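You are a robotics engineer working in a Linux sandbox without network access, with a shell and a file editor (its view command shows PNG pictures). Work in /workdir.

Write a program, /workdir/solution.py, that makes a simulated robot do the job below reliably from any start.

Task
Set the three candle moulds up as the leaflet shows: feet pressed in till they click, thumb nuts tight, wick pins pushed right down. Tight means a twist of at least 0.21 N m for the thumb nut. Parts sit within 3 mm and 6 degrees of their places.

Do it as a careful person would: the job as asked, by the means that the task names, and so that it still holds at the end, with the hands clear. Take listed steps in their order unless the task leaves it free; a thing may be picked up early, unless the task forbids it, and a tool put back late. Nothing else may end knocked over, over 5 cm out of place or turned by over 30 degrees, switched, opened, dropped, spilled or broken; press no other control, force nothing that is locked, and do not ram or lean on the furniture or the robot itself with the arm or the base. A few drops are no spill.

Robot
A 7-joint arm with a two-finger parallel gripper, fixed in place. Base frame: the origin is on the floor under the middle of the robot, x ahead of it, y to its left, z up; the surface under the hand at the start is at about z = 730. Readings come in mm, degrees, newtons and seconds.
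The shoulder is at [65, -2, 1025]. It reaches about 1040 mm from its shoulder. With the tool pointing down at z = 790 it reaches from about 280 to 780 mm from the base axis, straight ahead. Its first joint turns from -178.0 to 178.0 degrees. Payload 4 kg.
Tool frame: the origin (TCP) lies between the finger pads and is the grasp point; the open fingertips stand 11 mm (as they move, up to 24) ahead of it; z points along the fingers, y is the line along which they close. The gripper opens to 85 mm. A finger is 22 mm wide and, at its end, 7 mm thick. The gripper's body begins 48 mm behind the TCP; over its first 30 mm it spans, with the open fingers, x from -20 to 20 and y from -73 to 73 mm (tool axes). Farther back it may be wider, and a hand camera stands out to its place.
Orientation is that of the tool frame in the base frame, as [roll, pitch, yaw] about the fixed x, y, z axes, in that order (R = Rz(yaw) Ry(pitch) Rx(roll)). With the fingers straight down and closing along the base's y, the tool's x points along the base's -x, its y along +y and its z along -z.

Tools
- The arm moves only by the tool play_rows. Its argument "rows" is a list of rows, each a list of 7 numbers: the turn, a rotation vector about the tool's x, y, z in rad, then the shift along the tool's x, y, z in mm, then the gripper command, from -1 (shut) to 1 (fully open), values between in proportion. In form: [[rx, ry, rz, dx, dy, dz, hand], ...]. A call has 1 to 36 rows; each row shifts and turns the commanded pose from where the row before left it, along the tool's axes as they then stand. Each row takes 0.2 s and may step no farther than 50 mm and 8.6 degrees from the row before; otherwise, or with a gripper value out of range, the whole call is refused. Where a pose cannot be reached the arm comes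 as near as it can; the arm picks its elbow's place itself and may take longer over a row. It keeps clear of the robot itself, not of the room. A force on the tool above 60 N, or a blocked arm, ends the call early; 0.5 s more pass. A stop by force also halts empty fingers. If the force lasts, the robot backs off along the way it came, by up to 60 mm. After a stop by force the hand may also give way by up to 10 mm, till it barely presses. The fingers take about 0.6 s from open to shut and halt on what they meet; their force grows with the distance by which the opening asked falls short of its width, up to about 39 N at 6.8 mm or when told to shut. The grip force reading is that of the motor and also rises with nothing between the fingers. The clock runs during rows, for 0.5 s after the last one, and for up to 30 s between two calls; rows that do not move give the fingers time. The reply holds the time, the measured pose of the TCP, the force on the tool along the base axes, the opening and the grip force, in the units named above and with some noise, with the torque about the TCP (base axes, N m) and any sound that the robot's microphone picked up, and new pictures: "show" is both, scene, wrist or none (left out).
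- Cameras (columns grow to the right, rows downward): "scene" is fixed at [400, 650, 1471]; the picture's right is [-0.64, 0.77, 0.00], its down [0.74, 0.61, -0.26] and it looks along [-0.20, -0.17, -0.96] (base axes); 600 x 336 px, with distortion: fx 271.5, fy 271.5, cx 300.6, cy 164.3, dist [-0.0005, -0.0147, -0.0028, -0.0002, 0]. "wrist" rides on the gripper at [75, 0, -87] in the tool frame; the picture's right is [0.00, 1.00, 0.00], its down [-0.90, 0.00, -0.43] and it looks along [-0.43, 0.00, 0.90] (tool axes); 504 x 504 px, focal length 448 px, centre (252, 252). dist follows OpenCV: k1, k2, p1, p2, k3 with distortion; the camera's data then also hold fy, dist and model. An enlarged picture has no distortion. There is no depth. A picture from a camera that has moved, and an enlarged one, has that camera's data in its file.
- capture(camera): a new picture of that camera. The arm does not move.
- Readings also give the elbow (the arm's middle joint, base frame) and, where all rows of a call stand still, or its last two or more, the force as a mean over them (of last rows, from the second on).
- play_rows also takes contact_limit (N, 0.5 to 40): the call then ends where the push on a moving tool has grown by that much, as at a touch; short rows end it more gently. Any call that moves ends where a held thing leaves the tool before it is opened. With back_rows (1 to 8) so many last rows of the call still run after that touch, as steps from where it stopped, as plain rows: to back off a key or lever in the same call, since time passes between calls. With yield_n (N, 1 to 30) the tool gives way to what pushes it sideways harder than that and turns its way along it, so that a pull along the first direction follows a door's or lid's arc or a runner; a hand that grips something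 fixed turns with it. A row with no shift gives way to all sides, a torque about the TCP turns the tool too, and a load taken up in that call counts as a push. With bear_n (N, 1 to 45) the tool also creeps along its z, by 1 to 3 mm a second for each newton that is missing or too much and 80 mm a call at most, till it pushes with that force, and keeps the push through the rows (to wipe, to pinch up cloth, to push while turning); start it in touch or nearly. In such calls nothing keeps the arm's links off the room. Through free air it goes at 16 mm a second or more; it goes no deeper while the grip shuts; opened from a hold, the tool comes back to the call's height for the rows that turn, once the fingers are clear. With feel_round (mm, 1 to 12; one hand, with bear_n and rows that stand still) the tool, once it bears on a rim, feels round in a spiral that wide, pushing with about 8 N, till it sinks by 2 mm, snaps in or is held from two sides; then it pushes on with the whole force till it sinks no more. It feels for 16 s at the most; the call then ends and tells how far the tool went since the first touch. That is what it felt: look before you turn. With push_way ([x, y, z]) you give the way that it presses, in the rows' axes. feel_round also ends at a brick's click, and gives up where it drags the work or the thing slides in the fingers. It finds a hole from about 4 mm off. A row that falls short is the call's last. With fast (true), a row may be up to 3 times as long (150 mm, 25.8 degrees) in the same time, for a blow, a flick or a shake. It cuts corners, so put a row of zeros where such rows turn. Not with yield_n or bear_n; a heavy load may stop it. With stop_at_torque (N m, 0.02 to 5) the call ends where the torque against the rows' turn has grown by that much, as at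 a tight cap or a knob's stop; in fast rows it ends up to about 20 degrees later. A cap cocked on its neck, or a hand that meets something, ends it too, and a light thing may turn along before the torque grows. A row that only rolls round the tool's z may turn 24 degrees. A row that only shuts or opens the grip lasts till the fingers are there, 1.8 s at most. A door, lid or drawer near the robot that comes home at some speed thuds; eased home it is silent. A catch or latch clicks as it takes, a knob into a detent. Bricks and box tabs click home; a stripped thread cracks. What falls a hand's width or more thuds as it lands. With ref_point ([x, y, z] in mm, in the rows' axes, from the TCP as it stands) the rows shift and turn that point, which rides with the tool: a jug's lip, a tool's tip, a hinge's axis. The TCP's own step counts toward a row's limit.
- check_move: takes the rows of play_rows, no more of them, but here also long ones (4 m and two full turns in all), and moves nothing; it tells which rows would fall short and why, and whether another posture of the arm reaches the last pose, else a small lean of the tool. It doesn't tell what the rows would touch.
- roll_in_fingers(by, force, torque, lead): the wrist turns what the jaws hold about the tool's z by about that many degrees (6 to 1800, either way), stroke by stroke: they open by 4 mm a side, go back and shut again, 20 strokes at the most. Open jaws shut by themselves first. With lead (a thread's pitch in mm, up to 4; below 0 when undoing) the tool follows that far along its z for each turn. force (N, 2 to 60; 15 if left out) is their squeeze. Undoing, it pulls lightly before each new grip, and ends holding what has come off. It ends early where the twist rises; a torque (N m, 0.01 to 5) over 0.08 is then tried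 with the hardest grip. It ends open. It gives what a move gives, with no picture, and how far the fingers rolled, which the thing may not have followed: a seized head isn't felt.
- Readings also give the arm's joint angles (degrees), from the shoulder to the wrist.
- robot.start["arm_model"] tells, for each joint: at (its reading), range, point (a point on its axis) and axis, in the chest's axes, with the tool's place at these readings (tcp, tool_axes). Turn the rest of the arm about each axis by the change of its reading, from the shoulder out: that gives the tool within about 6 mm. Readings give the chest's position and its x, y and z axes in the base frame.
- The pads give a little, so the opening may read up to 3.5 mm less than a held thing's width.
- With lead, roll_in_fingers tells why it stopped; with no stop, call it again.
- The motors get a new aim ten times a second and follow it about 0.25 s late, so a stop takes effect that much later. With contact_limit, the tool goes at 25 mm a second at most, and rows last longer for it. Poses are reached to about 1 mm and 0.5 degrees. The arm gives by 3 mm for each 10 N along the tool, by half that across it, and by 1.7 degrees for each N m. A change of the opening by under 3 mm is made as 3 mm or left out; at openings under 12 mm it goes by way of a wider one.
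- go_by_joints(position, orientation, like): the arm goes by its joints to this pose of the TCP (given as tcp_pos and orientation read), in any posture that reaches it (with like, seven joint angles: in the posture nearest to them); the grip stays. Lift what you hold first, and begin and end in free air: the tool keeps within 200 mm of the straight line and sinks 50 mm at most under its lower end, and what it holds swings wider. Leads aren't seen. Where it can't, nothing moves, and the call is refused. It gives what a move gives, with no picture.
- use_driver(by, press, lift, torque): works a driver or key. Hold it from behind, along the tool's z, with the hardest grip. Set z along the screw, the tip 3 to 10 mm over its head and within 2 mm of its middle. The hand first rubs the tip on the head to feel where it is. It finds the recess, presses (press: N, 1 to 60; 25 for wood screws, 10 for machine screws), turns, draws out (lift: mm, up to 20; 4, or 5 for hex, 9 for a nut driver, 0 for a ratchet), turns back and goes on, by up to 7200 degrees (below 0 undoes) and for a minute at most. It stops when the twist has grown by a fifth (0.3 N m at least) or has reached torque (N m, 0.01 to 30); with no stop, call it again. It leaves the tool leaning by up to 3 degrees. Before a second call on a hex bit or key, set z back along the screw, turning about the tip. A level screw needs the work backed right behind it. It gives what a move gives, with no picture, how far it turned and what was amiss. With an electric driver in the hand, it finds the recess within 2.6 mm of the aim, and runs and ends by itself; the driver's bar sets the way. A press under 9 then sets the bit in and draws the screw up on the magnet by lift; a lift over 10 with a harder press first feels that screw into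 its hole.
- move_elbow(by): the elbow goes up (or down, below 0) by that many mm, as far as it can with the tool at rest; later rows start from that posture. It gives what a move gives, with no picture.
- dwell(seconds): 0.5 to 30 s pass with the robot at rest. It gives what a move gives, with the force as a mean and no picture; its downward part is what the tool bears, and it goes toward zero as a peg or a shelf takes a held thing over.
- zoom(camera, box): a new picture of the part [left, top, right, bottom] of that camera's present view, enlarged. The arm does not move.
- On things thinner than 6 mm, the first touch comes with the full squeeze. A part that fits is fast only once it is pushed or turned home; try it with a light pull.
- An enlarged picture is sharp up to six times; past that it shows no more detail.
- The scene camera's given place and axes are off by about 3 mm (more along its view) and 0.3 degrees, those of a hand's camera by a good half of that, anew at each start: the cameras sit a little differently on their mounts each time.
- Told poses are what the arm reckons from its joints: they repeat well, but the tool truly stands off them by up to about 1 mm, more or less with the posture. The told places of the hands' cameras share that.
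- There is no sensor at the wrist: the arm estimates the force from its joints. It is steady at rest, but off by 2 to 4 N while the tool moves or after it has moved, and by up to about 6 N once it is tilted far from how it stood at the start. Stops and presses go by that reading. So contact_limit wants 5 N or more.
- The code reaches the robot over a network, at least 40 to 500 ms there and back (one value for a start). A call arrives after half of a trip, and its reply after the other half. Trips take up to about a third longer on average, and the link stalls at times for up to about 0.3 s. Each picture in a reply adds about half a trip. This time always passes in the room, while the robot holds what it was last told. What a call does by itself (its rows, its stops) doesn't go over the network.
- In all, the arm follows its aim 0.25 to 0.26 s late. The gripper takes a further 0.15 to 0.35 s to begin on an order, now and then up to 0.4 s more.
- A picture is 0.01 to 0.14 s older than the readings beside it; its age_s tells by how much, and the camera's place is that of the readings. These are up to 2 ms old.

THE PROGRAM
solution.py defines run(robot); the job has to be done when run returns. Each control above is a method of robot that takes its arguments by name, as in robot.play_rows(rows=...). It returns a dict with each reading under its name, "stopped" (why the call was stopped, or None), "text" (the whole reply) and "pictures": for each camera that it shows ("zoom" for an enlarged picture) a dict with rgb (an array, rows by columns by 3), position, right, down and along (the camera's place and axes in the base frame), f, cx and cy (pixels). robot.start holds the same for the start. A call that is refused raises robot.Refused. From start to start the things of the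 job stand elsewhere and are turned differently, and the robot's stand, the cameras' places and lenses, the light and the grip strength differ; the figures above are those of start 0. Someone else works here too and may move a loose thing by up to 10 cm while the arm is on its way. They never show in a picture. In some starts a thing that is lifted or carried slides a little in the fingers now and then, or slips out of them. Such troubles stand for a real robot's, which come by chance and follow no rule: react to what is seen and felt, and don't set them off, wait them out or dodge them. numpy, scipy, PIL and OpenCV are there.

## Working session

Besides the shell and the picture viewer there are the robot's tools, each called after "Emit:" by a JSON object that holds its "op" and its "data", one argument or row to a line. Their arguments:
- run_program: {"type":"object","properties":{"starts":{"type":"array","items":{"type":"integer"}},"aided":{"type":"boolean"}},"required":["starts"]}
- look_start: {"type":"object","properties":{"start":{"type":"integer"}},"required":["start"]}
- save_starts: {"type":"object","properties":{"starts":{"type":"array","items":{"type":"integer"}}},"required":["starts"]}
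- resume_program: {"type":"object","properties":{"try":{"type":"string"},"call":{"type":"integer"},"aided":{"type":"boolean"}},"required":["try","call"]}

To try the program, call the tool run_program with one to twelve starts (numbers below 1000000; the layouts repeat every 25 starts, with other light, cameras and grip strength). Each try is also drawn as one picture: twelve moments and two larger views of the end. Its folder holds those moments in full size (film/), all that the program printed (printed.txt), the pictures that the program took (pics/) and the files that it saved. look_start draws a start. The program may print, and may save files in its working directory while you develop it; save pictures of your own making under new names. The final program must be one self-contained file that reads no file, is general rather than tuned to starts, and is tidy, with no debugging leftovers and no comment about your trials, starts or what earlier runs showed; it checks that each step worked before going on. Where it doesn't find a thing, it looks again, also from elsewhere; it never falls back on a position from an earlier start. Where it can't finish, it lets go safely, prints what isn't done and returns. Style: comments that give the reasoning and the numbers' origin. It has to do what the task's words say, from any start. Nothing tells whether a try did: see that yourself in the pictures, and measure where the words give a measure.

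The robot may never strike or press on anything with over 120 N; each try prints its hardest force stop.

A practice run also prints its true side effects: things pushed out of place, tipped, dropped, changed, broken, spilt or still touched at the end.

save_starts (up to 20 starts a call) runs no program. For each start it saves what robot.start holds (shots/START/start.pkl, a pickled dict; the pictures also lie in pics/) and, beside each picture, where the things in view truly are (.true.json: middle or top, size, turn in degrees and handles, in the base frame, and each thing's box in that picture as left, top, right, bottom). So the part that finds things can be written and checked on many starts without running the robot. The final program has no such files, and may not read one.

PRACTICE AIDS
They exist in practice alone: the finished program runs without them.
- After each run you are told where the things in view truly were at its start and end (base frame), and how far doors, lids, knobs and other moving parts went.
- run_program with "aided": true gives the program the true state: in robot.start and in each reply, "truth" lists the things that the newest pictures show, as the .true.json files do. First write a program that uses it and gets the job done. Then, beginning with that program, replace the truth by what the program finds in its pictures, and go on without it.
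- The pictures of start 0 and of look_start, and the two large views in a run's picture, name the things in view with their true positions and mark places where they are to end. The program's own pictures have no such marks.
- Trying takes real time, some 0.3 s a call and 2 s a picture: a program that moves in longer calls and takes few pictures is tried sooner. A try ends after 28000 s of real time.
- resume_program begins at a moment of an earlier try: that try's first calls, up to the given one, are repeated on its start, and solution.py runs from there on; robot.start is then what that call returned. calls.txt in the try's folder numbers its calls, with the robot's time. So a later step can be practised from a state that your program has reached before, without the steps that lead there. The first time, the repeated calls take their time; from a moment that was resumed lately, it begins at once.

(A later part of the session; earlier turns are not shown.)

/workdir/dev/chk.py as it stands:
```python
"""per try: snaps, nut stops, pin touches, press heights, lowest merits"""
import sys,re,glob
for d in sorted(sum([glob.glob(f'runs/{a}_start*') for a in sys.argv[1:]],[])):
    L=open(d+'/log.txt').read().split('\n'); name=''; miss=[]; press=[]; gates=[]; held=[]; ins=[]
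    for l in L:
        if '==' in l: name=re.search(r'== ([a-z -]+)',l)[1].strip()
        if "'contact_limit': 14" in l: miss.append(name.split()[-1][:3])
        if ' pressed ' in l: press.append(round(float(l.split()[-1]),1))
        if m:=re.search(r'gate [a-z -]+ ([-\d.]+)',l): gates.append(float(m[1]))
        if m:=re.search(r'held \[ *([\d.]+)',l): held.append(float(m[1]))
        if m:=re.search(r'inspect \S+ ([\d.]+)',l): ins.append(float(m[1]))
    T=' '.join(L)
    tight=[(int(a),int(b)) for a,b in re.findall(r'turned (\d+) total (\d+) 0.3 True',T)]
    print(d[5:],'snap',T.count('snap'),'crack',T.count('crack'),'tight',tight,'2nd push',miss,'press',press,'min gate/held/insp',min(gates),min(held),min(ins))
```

Emit:
{"op": "run_program", "data": {
  "starts": [275,276,277,278,279,280,281,282,283,284,285,286]
}}

```text
start 275: the program ran to its end; ended at 1142 s after 546 calls; force stops 0; side effects: none; picture: runs/065_start275/film.png
truly, at the start (base frame, mm): square mould tube middle [485.0, 109.0, 779.0], turned -176.0 degrees; wick pin middle [554.0, 380.0, 799.0], turned -90.0 degrees; round mould tube middle [341.0, 170.0, 779.0], turned -133.0 degrees; wick pin middle [554.0, 321.0, 799.0], turned -90.0 degrees; six-sided mould tube middle [396.0, 65.0, 779.0], turned 32.0 degrees; wick pin middle [554.0, 259.0, 799.0], turned -90.0 degrees; wick bridge middle [358.0, 354.0, 746.0], turned -89.0 degrees; square mould foot middle [268.0, 366.0, 753.0], turned 44.0 degrees; round mould foot middle [562.0, 523.0, 753.0], turned 95.0 degrees; six-sided mould foot middle [239.0, 531.0, 751.0], turned -163.0 degrees; thumb nut middle [260.0, 435.0, 747.0], turned -118.0 degrees; thumb nut middle [260.0, 181.0, 747.0], turned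 99.0 degrees; mould base plate middle [450.0, 320.0, 809.0], turned -90.0 degrees; candle mould board middle [420.0, 320.0, 754.0], turned -90.0 degrees; candle mould leaflet middle [751.0, 371.0, 863.0], turned -95.0 degrees; candle tin lid middle [680.0, 60.0, 737.0], turned -90.0 degrees
truly, at the end (base frame, mm): square mould tube middle [451.0, 395.0, 808.0], turned -90.0 degrees; wick pin middle [450.0, 320.0, 822.0], turned 24.0 degrees; round mould tube middle [450.0, 321.0, 808.0], turned -84.0 degrees; wick pin middle [451.0, 395.0, 822.0], turned -86.0 degrees; six-sided mould tube middle [451.0, 245.0, 808.0], turned 90.0 degrees; wick pin middle [451.0, 244.0, 822.0], turned -71.0 degrees; wick bridge middle [451.0, 320.0, 855.0], turned -90.0 degrees; square mould foot middle [451.0, 395.0, 765.0], turned 0.0 degrees; round mould foot middle [451.0, 320.0, 765.0], turned 150.0 degrees; six-sided mould foot middle [450.0, 245.0, 765.0], turned -91.0 degrees; thumb nut middle [450.0, 196.0, 870.0], turned -80.0 degrees; thumb nut middle [451.0, 444.0, 870.0], turned 108.0 degrees; mould base plate middle [451.0, 320.0, 809.0], turned -90.0 degrees; candle mould board middle [420.0, 320.0, 754.0], turned -90.0 degrees; candle mould leaflet middle [751.0, 371.0, 863.0], turned -95.0 degrees; candle tin lid middle [680.0, 60.0, 737.0], turned -90.0 degrees
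The moulds are set up.

start 276: the program ran to its end; ended at 1216 s after 559 calls; force stops 0; side effects: none; picture: runs/065_start276/film.png
truly, at the start (base frame, mm): square mould tube middle [590.0, 100.0, 779.0], turned -48.0 degrees; wick pin middle [604.0, 430.0, 799.0], turned -90.0 degrees; round mould tube middle [458.0, 176.0, 779.0], turned 16.0 degrees; wick pin middle [604.0, 371.0, 799.0], turned -90.0 degrees; six-sided mould tube middle [407.0, 17.0, 754.0], turned 6.0 degrees; wick pin middle [604.0, 309.0, 799.0], turned -90.0 degrees; wick bridge middle [398.0, 370.0, 746.0], turned -90.0 degrees; square mould foot middle [501.0, 624.0, 753.0], turned -161.0 degrees; round mould foot middle [390.0, 648.0, 753.0], turned -101.0 degrees; six-sided mould foot middle [325.0, 376.0, 753.0], turned 168.0 degrees; thumb nut middle [354.0, 516.0, 747.0], turned 25.0 degrees; thumb nut middle [335.0, 300.0, 747.0], turned -90.0 degrees
truly, at the end (base frame, mm): square mould tube middle [501.0, 445.0, 808.0], turned 0.0 degrees; wick pin middle [501.0, 369.0, 822.0], turned 135.0 degrees; round mould tube middle [500.0, 370.0, 808.0], turned 1.0 degrees; wick pin middle [501.0, 444.0, 822.0], turned -89.0 degrees; six-sided mould tube middle [500.0, 295.0, 808.0], turned -30.0 degrees; wick pin middle [500.0, 295.0, 822.0], turned 88.0 degrees; wick bridge middle [501.0, 369.0, 855.0], turned 90.0 degrees; square mould foot middle [500.0, 445.0, 765.0], turned -90.0 degrees; round mould foot middle [500.0, 370.0, 765.0], turned -118.0 degrees; six-sided mould foot middle [500.0, 295.0, 765.0], turned -150.0 degrees; thumb nut middle [501.0, 494.0, 870.0], turned 19.0 degrees; thumb nut middle [500.0, 246.0, 870.0], turned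 -41.0 degrees; mould base plate middle [500.0, 370.0, 809.0], turned -90.0 degrees; candle mould board middle [470.0, 370.0, 754.0], turned -90.0 degrees; candle mould leaflet middle [810.0, 389.0, 863.0], turned -86.0 degrees; candle tin lid middle [730.0, 110.0, 737.0], turned -90.0 degrees
Trouble: the bridge slipped out.
The moulds are set up.

start 277: the program ran to its end; ended at 1302 s after 571 calls; force stops 0; side effects: none; picture: runs/065_start277/film.png
truly, at the start (base frame, mm): square mould tube middle [340.0, 17.0, 751.0], turned -162.0 degrees; wick pin middle [554.0, 430.0, 799.0], turned -90.0 degrees; round mould tube middle [419.0, 169.0, 779.0], turned 166.0 degrees; wick pin middle [554.0, 371.0, 799.0], turned -90.0 degrees; six-sided mould tube middle [257.0, 309.0, 779.0], turned -74.0 degrees; wick pin middle [554.0, 309.0, 799.0], turned -90.0 degrees; wick bridge middle [348.0, 370.0, 746.0], turned -90.0 degrees; square mould foot middle [442.0, 557.0, 753.0], turned -54.0 degrees; round mould foot middle [443.0, 652.0, 753.0], turned -156.0 degrees; six-sided mould foot middle [360.0, 643.0, 753.0], turned -107.0 degrees; thumb nut middle [242.0, 466.0, 742.0], turned -110.0 degrees; thumb nut middle [259.0, 216.0, 747.0], turned -90.0 degrees; mould base plate middle [450.0, 370.0, 809.0], turned -90.0 degrees; candle mould board middle [420.0, 370.0, 754.0], turned -90.0 degrees; candle tin lid middle [680.0, 110.0, 737.0], turned -90.0 degrees; leaf cloth middle [584.0, -62.0, 751.0], its own corners [[485.0, -50.0, 740.0], [573.0, -29.0, 731.0], [739.0, 1.0, 740.0], [584.0, -172.0, 732.0]], 28% lying open
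truly, at the end (base frame, mm): square mould tube middle [451.0, 445.0, 808.0], turned -90.0 degrees; wick pin middle [450.0, 444.0, 822.0], turned -85.0 degrees; round mould tube middle [450.0, 370.0, 808.0], turned -127.0 degrees; wick pin middle [451.0, 369.0, 822.0], turned -88.0 degrees; six-sided mould tube middle [451.0, 295.0, 808.0], turned -30.0 degrees; wick pin middle [450.0, 294.0, 822.0], turned 70.0 degrees; wick bridge middle [450.0, 369.0, 855.0], turned -90.0 degrees; square mould foot middle [450.0, 445.0, 765.0], turned -90.0 degrees; round mould foot middle [450.0, 370.0, 765.0], turned -113.0 degrees; six-sided mould foot middle [450.0, 295.0, 765.0], turned 30.0 degrees; thumb nut middle [450.0, 246.0, 870.0], turned -177.0 degrees; thumb nut middle [450.0, 494.0, 870.0], turned -40.0 degrees; mould base plate middle [450.0, 370.0, 809.0], turned -90.0 degrees; candle mould board middle [420.0, 370.0, 754.0], turned -90.0 degrees; candle mould leaflet middle [768.0, 379.0, 863.0], turned -85.0 degrees; candle tin lid middle [680.0, 110.0, 737.0], turned -90.0 degrees
The moulds are set up.

start 278: the program ran to its end; ended at 1262 s after 558 calls; force stops 0; side effects: none; picture: runs/065_start278/film.png
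truly, at the start (base frame, mm): square mould tube middle [363.0, 38.0, 779.0], turned 63.0 degrees; wick pin middle [604.0, 380.0, 799.0], turned -90.0 degrees; round mould tube middle [313.0, 158.0, 779.0], turned 29.0 degrees; wick pin middle [604.0, 321.0, 799.0], turned -90.0 degrees; six-sided mould tube middle [533.0, 113.0, 779.0], turned 108.0 degrees; wick pin middle [604.0, 259.0, 799.0], turned -90.0 degrees; wick bridge middle [398.0, 320.0, 746.0], turned -90.0 degrees; square mould foot middle [305.0, 622.0, 751.0], turned 35.0 degrees; round mould foot middle [309.0, 454.0, 753.0], turned 140.0 degrees; six-sided mould foot middle [550.0, 575.0, 753.0], turned -165.0 degrees; thumb nut middle [335.0, 390.0, 747.0], turned -90.0 degrees; thumb nut middle [309.0, 227.0, 747.0], turned -132.0 degrees; leaf cloth middle [634.0, -112.0, 751.0], its own corners [[535.0, -100.0, 740.0], [623.0, -79.0, 731.0], [789.0, -49.0, 740.0], [634.0, -222.0, 732.0]], 28% lying open; candle tin lid middle [730.0, 60.0, 737.0], turned -90.0 degrees; gift candle tin middle [820.0, 60.0, 752.0], turned -90.0 degrees; mould base plate middle [500.0, 320.0, 809.0], turned -90.0 degrees
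truly, at the end (base frame, mm): square mould tube middle [501.0, 395.0, 808.0], turned 90.0 degrees; wick pin middle [500.0, 245.0, 822.0], turned 45.0 degrees; round mould tube middle [501.0, 320.0, 808.0], turned 119.0 degrees; wick pin middle [501.0, 319.0, 822.0], turned 67.0 degrees; six-sided mould tube middle [500.0, 245.0, 808.0], turned -90.0 degrees; wick pin middle [502.0, 394.0, 822.0], turned -67.0 degrees; wick bridge middle [501.0, 319.0, 855.0], turned -90.0 degrees; square mould foot middle [501.0, 395.0, 765.0], turned -1.0 degrees; round mould foot middle [501.0, 320.0, 765.0], turned 98.0 degrees; six-sided mould foot middle [500.0, 245.0, 765.0], turned 90.0 degrees; thumb nut middle [501.0, 444.0, 870.0], turned -76.0 degrees; thumb nut middle [500.0, 196.0, 870.0], turned -151.0 degrees; mould base plate middle [501.0, 320.0, 809.0], turned -90.0 degrees; candle mould board middle [470.0, 320.0, 754.0], turned -90.0 degrees; candle mould leaflet middle [796.0, 356.0, 863.0], turned -79.0 degrees; candle tin lid middle [730.0, 60.0, 737.0], turned -90.0 degrees
The moulds are set up.

start 279: the program ran to its end; ended at 1188 s after 567 calls; force stops 0; side effects: none; picture: runs/065_start279/film.png
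truly, at the start (base frame, mm): square mould tube middle [602.0, 177.0, 777.0], turned -137.0 degrees; wick pin middle [554.0, 480.0, 799.0], turned -90.0 degrees; round mould tube middle [318.0, 160.0, 779.0], turned 14.0 degrees; wick pin middle [554.0, 421.0, 799.0], turned -90.0 degrees; six-sided mould tube middle [263.0, 280.0, 779.0], turned -61.0 degrees; wick pin middle [554.0, 359.0, 799.0], turned -90.0 degrees; wick bridge middle [348.0, 420.0, 746.0], turned -90.0 degrees; square mould foot middle [474.0, 622.0, 753.0], turned 53.0 degrees; round mould foot middle [565.0, 688.0, 753.0], turned 7.0 degrees; six-sided mould foot middle [342.0, 640.0, 753.0], turned 149.0 degrees; thumb nut middle [253.0, 517.0, 747.0], turned 70.0 degrees; thumb nut middle [253.0, 350.0, 747.0], turned 130.0 degrees
truly, at the end (base frame, mm): square mould tube middle [451.0, 495.0, 808.0], turned 0.0 degrees; wick pin middle [451.0, 420.0, 822.0], turned 112.0 degrees; round mould tube middle [451.0, 421.0, 808.0], turned 107.0 degrees; wick pin middle [451.0, 495.0, 822.0], turned -95.0 degrees; six-sided mould tube middle [450.0, 345.0, 808.0], turned 30.0 degrees; wick pin middle [451.0, 345.0, 822.0], turned 68.0 degrees; wick bridge middle [451.0, 420.0, 855.0], turned -90.0 degrees; square mould foot middle [451.0, 495.0, 765.0], turned 179.0 degrees; round mould foot middle [450.0, 420.0, 765.0], turned 74.0 degrees; six-sided mould foot middle [450.0, 345.0, 765.0], turned -90.0 degrees; thumb nut middle [451.0, 544.0, 870.0], turned 145.0 degrees; thumb nut middle [450.0, 296.0, 870.0], turned 139.0 degrees; mould base plate middle [450.0, 420.0, 809.0], turned -90.0 degrees; candle mould board middle [420.0, 420.0, 754.0], turned -90.0 degrees; candle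 mould leaflet middle [759.0, 489.0, 863.0], turned -86.0 degrees; candle tin lid middle [680.0, 160.0, 737.0], turned -90.0 degrees
The moulds are set up.

start 280: the program ran to its end; ended at 1338 s after 593 calls; force stops 0; side effects: none; picture: runs/065_start280/film.png
truly, at the start (base frame, mm): square mould tube middle [655.0, 120.0, 751.0], turned 109.0 degrees; wick pin middle [554.0, 380.0, 799.0], turned -90.0 degrees; round mould tube middle [267.0, 118.0, 779.0], turned -173.0 degrees; wick pin middle [554.0, 321.0, 799.0], turned -90.0 degrees; six-sided mould tube middle [294.0, 354.0, 779.0], turned -79.0 degrees; wick pin middle [554.0, 259.0, 799.0], turned -90.0 degrees; wick bridge middle [348.0, 320.0, 746.0], turned -90.0 degrees; square mould foot middle [433.0, 622.0, 750.0], turned -77.0 degrees; round mould foot middle [483.0, 521.0, 753.0], turned -159.0 degrees; six-sided mould foot middle [324.0, 518.0, 753.0], turned -147.0 degrees; thumb nut middle [295.0, 432.0, 747.0], turned -76.0 degrees; thumb nut middle [299.0, 277.0, 747.0], turned 9.0 degrees
truly, at the end (base frame, mm): square mould tube middle [451.0, 395.0, 808.0], turned 90.0 degrees; wick pin middle [452.0, 394.0, 822.0], turned -89.0 degrees; round mould tube middle [451.0, 320.0, 808.0], turned -89.0 degrees; wick pin middle [451.0, 319.0, 822.0], turned 52.0 degrees; six-sided mould tube middle [451.0, 245.0, 808.0], turned -30.0 degrees; wick pin middle [452.0, 245.0, 822.0], turned 65.0 degrees; wick bridge middle [451.0, 319.0, 855.0], turned -90.0 degrees; square mould foot middle [451.0, 395.0, 765.0], turned 1.0 degrees; round mould foot middle [451.0, 320.0, 765.0], turned -70.0 degrees; six-sided mould foot middle [451.0, 245.0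, 765.0], turned -151.0 degrees; thumb nut middle [450.0, 196.0, 870.0], turned -60.0 degrees; thumb nut middle [451.0, 444.0, 870.0], turned 82.0 degrees; mould base plate middle [451.0, 320.0, 809.0], turned -90.0 degrees; candle mould board middle [420.0, 320.0, 754.0], turned -90.0 degrees; candle mould leaflet middle [729.0, 392.0, 863.0], turned -89.0 degrees; candle tin lid middle [680.0, 60.0, 737.0], turned -90.0 degrees
Trouble: the square tube slipped out.
The moulds are set up.

start 281: the program ran to its end; ended at 1287 s after 596 calls; force stops 0; side effects: none; picture: runs/065_start281/film.png
truly, at the start (base frame, mm): square mould tube middle [458.0, 220.0, 779.0], turned -82.0 degrees; wick pin middle [554.0, 480.0, 799.0], turned -90.0 degrees; round mould tube middle [275.0, 257.0, 779.0], turned -83.0 degrees; wick pin middle [554.0, 421.0, 799.0], turned -90.0 degrees; six-sided mould tube middle [387.0, 191.0, 779.0], turned 176.0 degrees; wick pin middle [554.0, 359.0, 799.0], turned -90.0 degrees; wick bridge middle [348.0, 420.0, 746.0], turned -90.0 degrees; square mould foot middle [427.0, 606.0, 753.0], turned 83.0 degrees; round mould foot middle [566.0, 655.0, 753.0], turned 28.0 degrees; six-sided mould foot middle [293.0, 723.0, 750.0], turned -104.0 degrees; thumb nut middle [302.0, 564.0, 747.0], turned 151.0 degrees; thumb nut middle [240.0, 356.0, 740.0], turned 119.0 degrees; leaf cloth middle [584.0, -12.0, 751.0], its own corners [[485.0, 0.0, 740.0], [573.0, 21.0, 731.0], [739.0, 51.0, 740.0], [584.0, -122.0, 732.0]], 28% lying open; mould base plate middle [450.0, 420.0, 809.0], turned -90.0 degrees; candle tin lid middle [680.0, 160.0, 737.0], turned -90.0 degrees; candle mould board middle [420.0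, 420.0, 754.0], turned -90.0 degrees
truly, at the end (base frame, mm): square mould tube middle [451.0, 496.0, 808.0], turned -90.0 degrees; wick pin middle [451.0, 419.0, 822.0], turned 109.0 degrees; round mould tube middle [450.0, 420.0, 808.0], turned 5.0 degrees; wick pin middle [451.0, 495.0, 822.0], turned -92.0 degrees; six-sided mould tube middle [451.0, 345.0, 808.0], turned -90.0 degrees; wick pin middle [451.0, 345.0, 822.0], turned -76.0 degrees; wick bridge middle [451.0, 419.0, 855.0], turned -90.0 degrees; square mould foot middle [451.0, 495.0, 765.0], turned -180.0 degrees; round mould foot middle [450.0, 420.0, 765.0], turned 68.0 degrees; six-sided mould foot middle [450.0, 345.0, 765.0], turned 90.0 degrees; thumb nut middle [450.0, 296.0, 870.0], turned 159.0 degrees; thumb nut middle [451.0, 544.0, 870.0], turned -37.0 degrees; mould base plate middle [450.0, 420.0, 809.0], turned -90.0 degrees; candle mould board middle [420.0, 420.0, 754.0], turned -90.0 degrees; candle mould leaflet middle [724.0, 504.0, 863.0], turned -92.0 degrees; candle tin lid middle [680.0, 160.0, 737.0], turned -90.0 degrees
The moulds are set up.

start 282: the program ran to its end; ended at 1412 s after 584 calls; force stops 0; side effects: none; picture: runs/065_start282/film.png
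truly, at the start (base frame, mm): square mould tube middle [615.0, 161.0, 779.0], turned -41.0 degrees; wick pin middle [604.0, 430.0, 799.0], turned -90.0 degrees; round mould tube middle [538.0, 143.0, 779.0], turned 94.0 degrees; wick pin middle [604.0, 371.0, 799.0], turned -90.0 degrees; six-sided mould tube middle [474.0, 97.0, 779.0], turned 87.0 degrees; wick pin middle [604.0, 309.0, 799.0], turned -90.0 degrees; wick bridge middle [398.0, 370.0, 746.0], turned -90.0 degrees; square mould foot middle [594.0, 612.0, 753.0], turned 46.0 degrees; round mould foot middle [471.0, 671.0, 751.0], turned -156.0 degrees; six-sided mould foot middle [383.0, 601.0, 753.0], turned -149.0 degrees; thumb nut middle [335.0, 440.0, 747.0], turned -90.0 degrees; thumb nut middle [313.0, 280.0, 747.0], turned -73.0 degrees; leaf cloth middle [634.0, -62.0, 751.0], its own corners [[535.0, -50.0, 740.0], [623.0, -29.0, 731.0], [789.0, 1.0, 740.0], [634.0, -172.0, 732.0]], 28% lying open; candle tin lid middle [730.0, 110.0, 737.0], turned -90.0 degrees; mould base plate middle [500.0, 370.0, 809.0], turned -90.0 degrees; candle mould board middle [470.0, 370.0, 754.0], turned -90.0 degrees
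truly, at the end (base frame, mm): square mould tube middle [500.0, 445.0, 808.0], turned 0.0 degrees; wick pin middle [502.0, 370.0, 822.0], turned 136.0 degrees; round mould tube middle [501.0, 370.0, 808.0], turned 161.0 degrees; wick pin middle [502.0, 445.0, 822.0], turned -89.0 degrees; six-sided mould tube middle [500.0, 295.0, 808.0], turned 150.0 degrees; wick pin middle [501.0, 295.0, 822.0], turned 68.0 degrees; wick bridge middle [501.0, 369.0, 855.0], turned -90.0 degrees; square mould foot middle [501.0, 445.0, 765.0], turned -90.0 degrees; round mould foot middle [501.0, 370.0, 765.0], turned 75.0 degrees; six-sided mould foot middle [501.0, 295.0, 765.0], turned 150.0 degrees; thumb nut middle [501.0, 494.0, 870.0], turned -68.0 degrees; thumb nut middle [500.0, 246.0, 870.0], turned -36.0 degrees; mould base plate middle [501.0, 370.0, 809.0], turned -90.0 degrees; candle mould board middle [470.0, 370.0, 754.0], turned -90.0 degrees; candle mould leaflet middle [805.0, 389.0, 863.0], turned -95.0 degrees; candle tin lid middle [730.0, 110.0, 737.0], turned -90.0 degrees
The moulds are set up.

start 283: the program ran to its end; ended at 1313 s after 537 calls; force stops 0; side effects: none; picture: runs/065_start283/film.png
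truly, at the start (base frame, mm): square mould tube middle [622.0, 143.0, 779.0], turned 145.0 degrees; wick pin middle [604.0, 430.0, 799.0], turned -90.0 degrees; round mould tube middle [392.0, 170.0, 779.0], turned -46.0 degrees; wick pin middle [604.0, 371.0, 799.0], turned -90.0 degrees; six-sided mould tube middle [360.0, 91.0, 779.0], turned -86.0 degrees; wick pin middle [604.0, 309.0, 799.0], turned -90.0 degrees; wick bridge middle [398.0, 370.0, 746.0], turned -90.0 degrees; square mould foot middle [505.0, 631.0, 753.0], turned -68.0 degrees; round mould foot middle [580.0, 595.0, 753.0], turned -90.0 degrees; six-sided mould foot middle [294.0, 646.0, 752.0], turned -72.0 degrees; thumb nut middle [291.0, 502.0, 740.0], turned -149.0 degrees; thumb nut middle [305.0, 258.0, 747.0], turned 20.0 degrees; leaf cloth middle [634.0, -62.0, 751.0], its own corners [[535.0, -50.0, 740.0], [623.0, -29.0, 731.0], [789.0, 1.0, 740.0], [634.0, -172.0, 732.0]], 28% lying open; candle tin lid middle [730.0, 110.0, 737.0], turned -90.0 degrees
truly, at the end (base frame, mm): square mould tube middle [500.0, 444.0, 808.0], turned 180.0 degrees; wick pin middle [500.0, 371.0, 822.0], turned -45.0 degrees; round mould tube middle [500.0, 369.0, 808.0], turned -1.0 degrees; wick pin middle [500.0, 446.0, 822.0], turned -90.0 degrees; six-sided mould tube middle [500.0, 295.0, 808.0], turned -31.0 degrees; wick pin middle [501.0, 295.0, 822.0], turned -158.0 degrees; wick bridge middle [500.0, 370.0, 855.0], turned -90.0 degrees; square mould foot middle [500.0, 445.0, 765.0], turned 0.0 degrees; round mould foot middle [500.0, 370.0, 765.0], turned -42.0 degrees; six-sided mould foot middle [500.0, 295.0, 765.0], turned 29.0 degrees; thumb nut middle [501.0, 494.0, 870.0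], turned -97.0 degrees; thumb nut middle [500.0, 246.0, 870.0], turned 26.0 degrees; mould base plate middle [500.0, 370.0, 809.0], turned -90.0 degrees; candle mould board middle [470.0, 370.0, 754.0], turned -90.0 degrees; candle mould leaflet middle [808.0, 424.0, 863.0], turned -84.0 degrees; candle tin lid middle [730.0, 110.0, 737.0], turned -90.0 degrees
The moulds are set up.

start 284: the program ran to its end; ended at 1254 s after 576 calls; force stops 0; side effects: none; picture: runs/065_start284/film.png
truly, at the start (base frame, mm): square mould tube middle [568.0, 227.0, 779.0], turned -36.0 degrees; wick pin middle [554.0, 430.0, 799.0], turned -90.0 degrees; round mould tube middle [305.0, 35.0, 753.0], turned 0.0 degrees; wick pin middle [554.0, 371.0, 799.0], turned -90.0 degrees; six-sided mould tube middle [437.0, 182.0, 779.0], turned 18.0 degrees; wick pin middle [554.0, 309.0, 799.0], turned -90.0 degrees; wick bridge middle [348.0, 370.0, 746.0], turned -90.0 degrees; square mould foot middle [442.0, 559.0, 753.0], turned -114.0 degrees; round mould foot middle [447.0, 642.0, 753.0], turned -8.0 degrees; six-sided mould foot middle [274.0, 419.0, 753.0], turned 99.0 degrees; thumb nut middle [253.0, 523.0, 747.0], turned 4.0 degrees; thumb nut middle [279.0, 324.0, 747.0], turned 11.0 degrees; leaf cloth middle [584.0, -62.0, 751.0], its own corners [[485.0, -50.0, 740.0], [573.0, -29.0, 731.0], [739.0, 1.0, 740.0], [584.0, -172.0, 732.0]], 28% lying open; candle tin lid middle [680.0, 110.0, 737.0], turned -90.0 degrees; mould base plate middle [450.0, 370.0, 809.0], turned -90.0 degrees; gift candle tin middle [770.0, 110.0, 752.0], turned -90.0 degrees
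truly, at the end (base frame, mm): square mould tube middle [450.0, 446.0, 808.0], turned 90.0 degrees; wick pin middle [450.0, 370.0, 822.0], turned 87.0 degrees; round mould tube middle [450.0, 370.0, 808.0], turned -172.0 degrees; wick pin middle [451.0, 445.0, 822.0], turned -90.0 degrees; six-sided mould tube middle [450.0, 295.0, 808.0], turned 30.0 degrees; wick pin middle [451.0, 295.0, 822.0], turned -67.0 degrees; wick bridge middle [450.0, 370.0, 855.0], turned -90.0 degrees; square mould foot middle [450.0, 445.0, 765.0], turned -90.0 degrees; round mould foot middle [450.0, 370.0, 765.0], turned 25.0 degrees; six-sided mould foot middle [450.0, 295.0, 765.0], turned 30.0 degrees; thumb nut middle [450.0, 246.0, 870.0], turned 44.0 degrees; thumb nut middle [450.0, 494.0, 870.0], turned 79.0 degrees; mould base plate middle [450.0, 370.0, 809.0], turned -90.0 degrees; candle mould board middle [420.0, 370.0, 754.0], turned -90.0 degrees; candle mould leaflet middle [733.0, 375.0, 863.0], turned -91.0 degrees; candle tin lid middle [680.0, 110.0, 737.0], turned -90.0 degrees
The moulds are set up.

start 285: the program ran to its end; ended at 1317 s after 562 calls; force stops 0; side effects: none; picture: runs/065_start285/film.png
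truly, at the start (base frame, mm): square mould tube middle [660.0, 156.0, 779.0], turned 160.0 degrees; wick pin middle [654.0, 430.0, 799.0], turned -90.0 degrees; round mould tube middle [403.0, 183.0, 779.0], turned -102.0 degrees; wick pin middle [654.0, 371.0, 799.0], turned -90.0 degrees; six-sided mould tube middle [538.0, 123.0, 779.0], turned 139.0 degrees; wick pin middle [654.0, 309.0, 799.0], turned -90.0 degrees; wick bridge middle [448.0, 370.0, 746.0], turned -90.0 degrees; square mould foot middle [504.0, 630.0, 753.0], turned -33.0 degrees; round mould foot middle [617.0, 577.0, 753.0], turned -139.0 degrees; six-sided mould foot middle [376.0, 569.0, 753.0], turned 57.0 degrees; thumb nut middle [381.0, 411.0, 747.0], turned 139.0 degrees; thumb nut middle [353.0, 238.0, 747.0], turned -84.0 degrees; leaf cloth middle [684.0, -62.0, 751.0], its own corners [[585.0, -51.0, 740.0], [673.0, -29.0, 731.0], [839.0, 1.0, 740.0], [684.0, -172.0, 732.0]], 28% lying open; mould base plate middle [550.0, 370.0, 809.0], turned -90.0 degrees
truly, at the end (base frame, mm): square mould tube middle [551.0, 444.0, 808.0], turned 180.0 degrees; wick pin middle [550.0, 369.0, 822.0], turned -112.0 degrees; round mould tube middle [550.0, 370.0, 808.0], turned -15.0 degrees; wick pin middle [550.0, 295.0, 822.0], turned -136.0 degrees; six-sided mould tube middle [550.0, 295.0, 808.0], turned -150.0 degrees; wick pin middle [551.0, 444.0, 822.0], turned 68.0 degrees; wick bridge middle [551.0, 369.0, 855.0], turned -90.0 degrees; square mould foot middle [550.0, 445.0, 765.0], turned 0.0 degrees; round mould foot middle [550.0, 370.0, 765.0], turned -89.0 degrees; six-sided mould foot middle [550.0, 295.0, 765.0], turned 151.0 degrees; thumb nut middle [551.0, 494.0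, 870.0], turned 84.0 degrees; thumb nut middle [550.0, 246.0, 870.0], turned -79.0 degrees; mould base plate middle [550.0, 370.0, 809.0], turned -90.0 degrees; candle mould board middle [520.0, 370.0, 754.0], turned -90.0 degrees; candle mould leaflet middle [865.0, 422.0, 863.0], turned -102.0 degrees
The moulds are set up.

start 286: the program ran to its end; ended at 1220 s after 606 calls; force stops 0; side effects: none; picture: runs/065_start286/film.png
truly, at the start (base frame, mm): square mould tube middle [531.0, 86.0, 779.0], turned -61.0 degrees; wick pin middle [554.0, 430.0, 799.0], turned -90.0 degrees; round mould tube middle [276.0, 209.0, 779.0], turned -161.0 degrees; wick pin middle [554.0, 371.0, 799.0], turned -90.0 degrees; six-sided mould tube middle [267.0, 112.0, 779.0], turned -145.0 degrees; wick pin middle [554.0, 309.0, 799.0], turned -90.0 degrees; wick bridge middle [354.0, 201.0, 746.0], turned 85.0 degrees; square mould foot middle [437.0, 634.0, 753.0], turned 31.0 degrees; round mould foot middle [554.0, 606.0, 753.0], turned -91.0 degrees; six-sided mould foot middle [253.0, 626.0, 753.0], turned 134.0 degrees; thumb nut middle [259.0, 462.0, 747.0], turned 2.0 degrees; thumb nut middle [242.0, 305.0, 742.0], turned 4.0 degrees
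truly, at the end (base frame, mm): square mould tube middle [451.0, 445.0, 808.0], turned 90.0 degrees; wick pin middle [451.0, 370.0, 822.0], turned 70.0 degrees; round mould tube middle [450.0, 370.0, 808.0], turned -119.0 degrees; wick pin middle [451.0, 445.0, 822.0], turned -88.0 degrees; six-sided mould tube middle [451.0, 295.0, 808.0], turned -90.0 degrees; wick pin middle [450.0, 295.0, 822.0], turned 111.0 degrees; wick bridge middle [450.0, 369.0, 855.0], turned 90.0 degrees; square mould foot middle [451.0, 445.0, 765.0], turned 90.0 degrees; round mould foot middle [451.0, 370.0, 765.0], turned -21.0 degrees; six-sided mould foot middle [450.0, 295.0, 765.0], turned -90.0 degrees; thumb nut middle [451.0, 494.0, 870.0], turned 38.0 degrees; thumb nut middle [450.0, 246.0, 870.0], turned 70.0 degrees; mould base plate middle [451.0, 370.0, 809.0], turned -90.0 degrees; candle mould board middle [420.0, 370.0, 754.0], turned -90.0 degrees; candle mould leaflet middle [738.0, 419.0, 863.0], turned -87.0 degrees; candle tin lid middle [680.0, 110.0, 737.0], turned -90.0 degrees
The moulds are set up.
```

```bash
cd /workdir; python dev/chk.py 065 | cut -c1-260; grep -h -E "TROUBLE" runs/065*/log.txt | cut -c1-160
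rm -rf tmp/src_065; cp -r src tmp/src_065
```

```text
065_start275 snap 3 crack 0 tight [(7, 2193), (8, 2223), (7, 2194), (8, 2229)] 2nd push [] press [-0.3, -0.8, 0.1, -2.0, -1.0, -1.1] min gate/held/insp 0.69 0.65 0.68
065_start276 snap 3 crack 0 tight [(8, 2183), (7, 2209), (8, 2184), (7, 2210)] 2nd push [] press [-0.1, -0.4, 0.6, -0.4, -0.1, -0.9] min gate/held/insp 0.67 0.78 0.74
065_start277 snap 3 crack 0 tight [(7, 2193), (8, 2193), (7, 2195), (8, 2204)] 2nd push ['bri'] press [-0.7, -0.4, -0.5, -0.9, -0.8, -1.4] min gate/held/insp 0.45 0.64 0.77
065_start278 snap 3 crack 0 tight [(7, 2194), (8, 2193), (8, 2216), (7, 2195), (8, 2217)] 2nd push [] press [-0.9, -0.5, 0.0, -0.2, -1.3, -0.8] min gate/held/insp 0.71 0.87 0.72
065_start279 snap 3 crack 0 tight [(7, 2193), (8, 2214), (7, 2194), (8, 2215)] 2nd push [] press [1.2, 0.8, 0.9, 0.2, 0.1, -0.3] min gate/held/insp 0.69 0.61 0.77
065_start280 snap 3 crack 0 tight [(7, 2193), (8, 2233), (7, 2194), (8, 2233)] 2nd push [] press [-0.0, 0.4, 0.5, -0.2, -0.4, 0.2] min gate/held/insp 0.68 0.63 0.72
065_start281 snap 3 crack 0 tight [(7, 2193), (8, 2283), (7, 2194), (8, 2285)] 2nd push [] press [0.2, -1.1, 0.4, -1.0, -0.6, -1.0] min gate/held/insp -0.1 0.82 0.72
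065_start282 snap 3 crack 0 tight [(7, 2193), (8, 2223), (7, 2194), (8, 2224)] 2nd push [] press [1.1, 0.4, 0.5, -0.3, -0.2, 0.2] min gate/held/insp 0.08 0.57 0.73
065_start283 snap 3 crack 0 tight [(7, 2193), (8, 2209), (7, 2194), (8, 2210)] 2nd push [] press [-0.2, -0.0, -0.2, -0.8, -1.4, -0.9] min gate/held/insp 0.69 0.76 0.66
065_start284 snap 3 crack 0 tight [(7, 2193), (8, 2193), (7, 2194), (8, 2203)] 2nd push ['bri'] press [0.7, 0.8, 0.8, -0.2, -0.1, -1.0] min gate/held/insp 0.69 0.63 0.71
065_start285 snap 3 crack 0 tight [(7, 2193), (8, 2229), (7, 2194), (8, 2230)] 2nd push [] press [0.5, 0.4, -0.5, 0.1, 0.0, 0.1] min gate/held/insp 0.62 0.77 0.75
065_start286 snap 3 crack 0 tight [(8, 2164), (7, 2229), (8, 2195), (8, 2196), (7, 2230)] 2nd push ['bri'] press [-0.3, 0.4, 0.3, -0.5, -0.5, -0.0] min gate/held/insp 0.08 0.56 0.69
 224    372 !! TROUBLE Trouble('the bridge slipped out') check:1540 < take:1790 < install:1945 < finish:2090 < attend_to:2074
 169    325 !! TROUBLE Trouble('the square tube slipped out') check:1540 < take:1790 < install:1945 < finish:2090 < attend_to:2074
```

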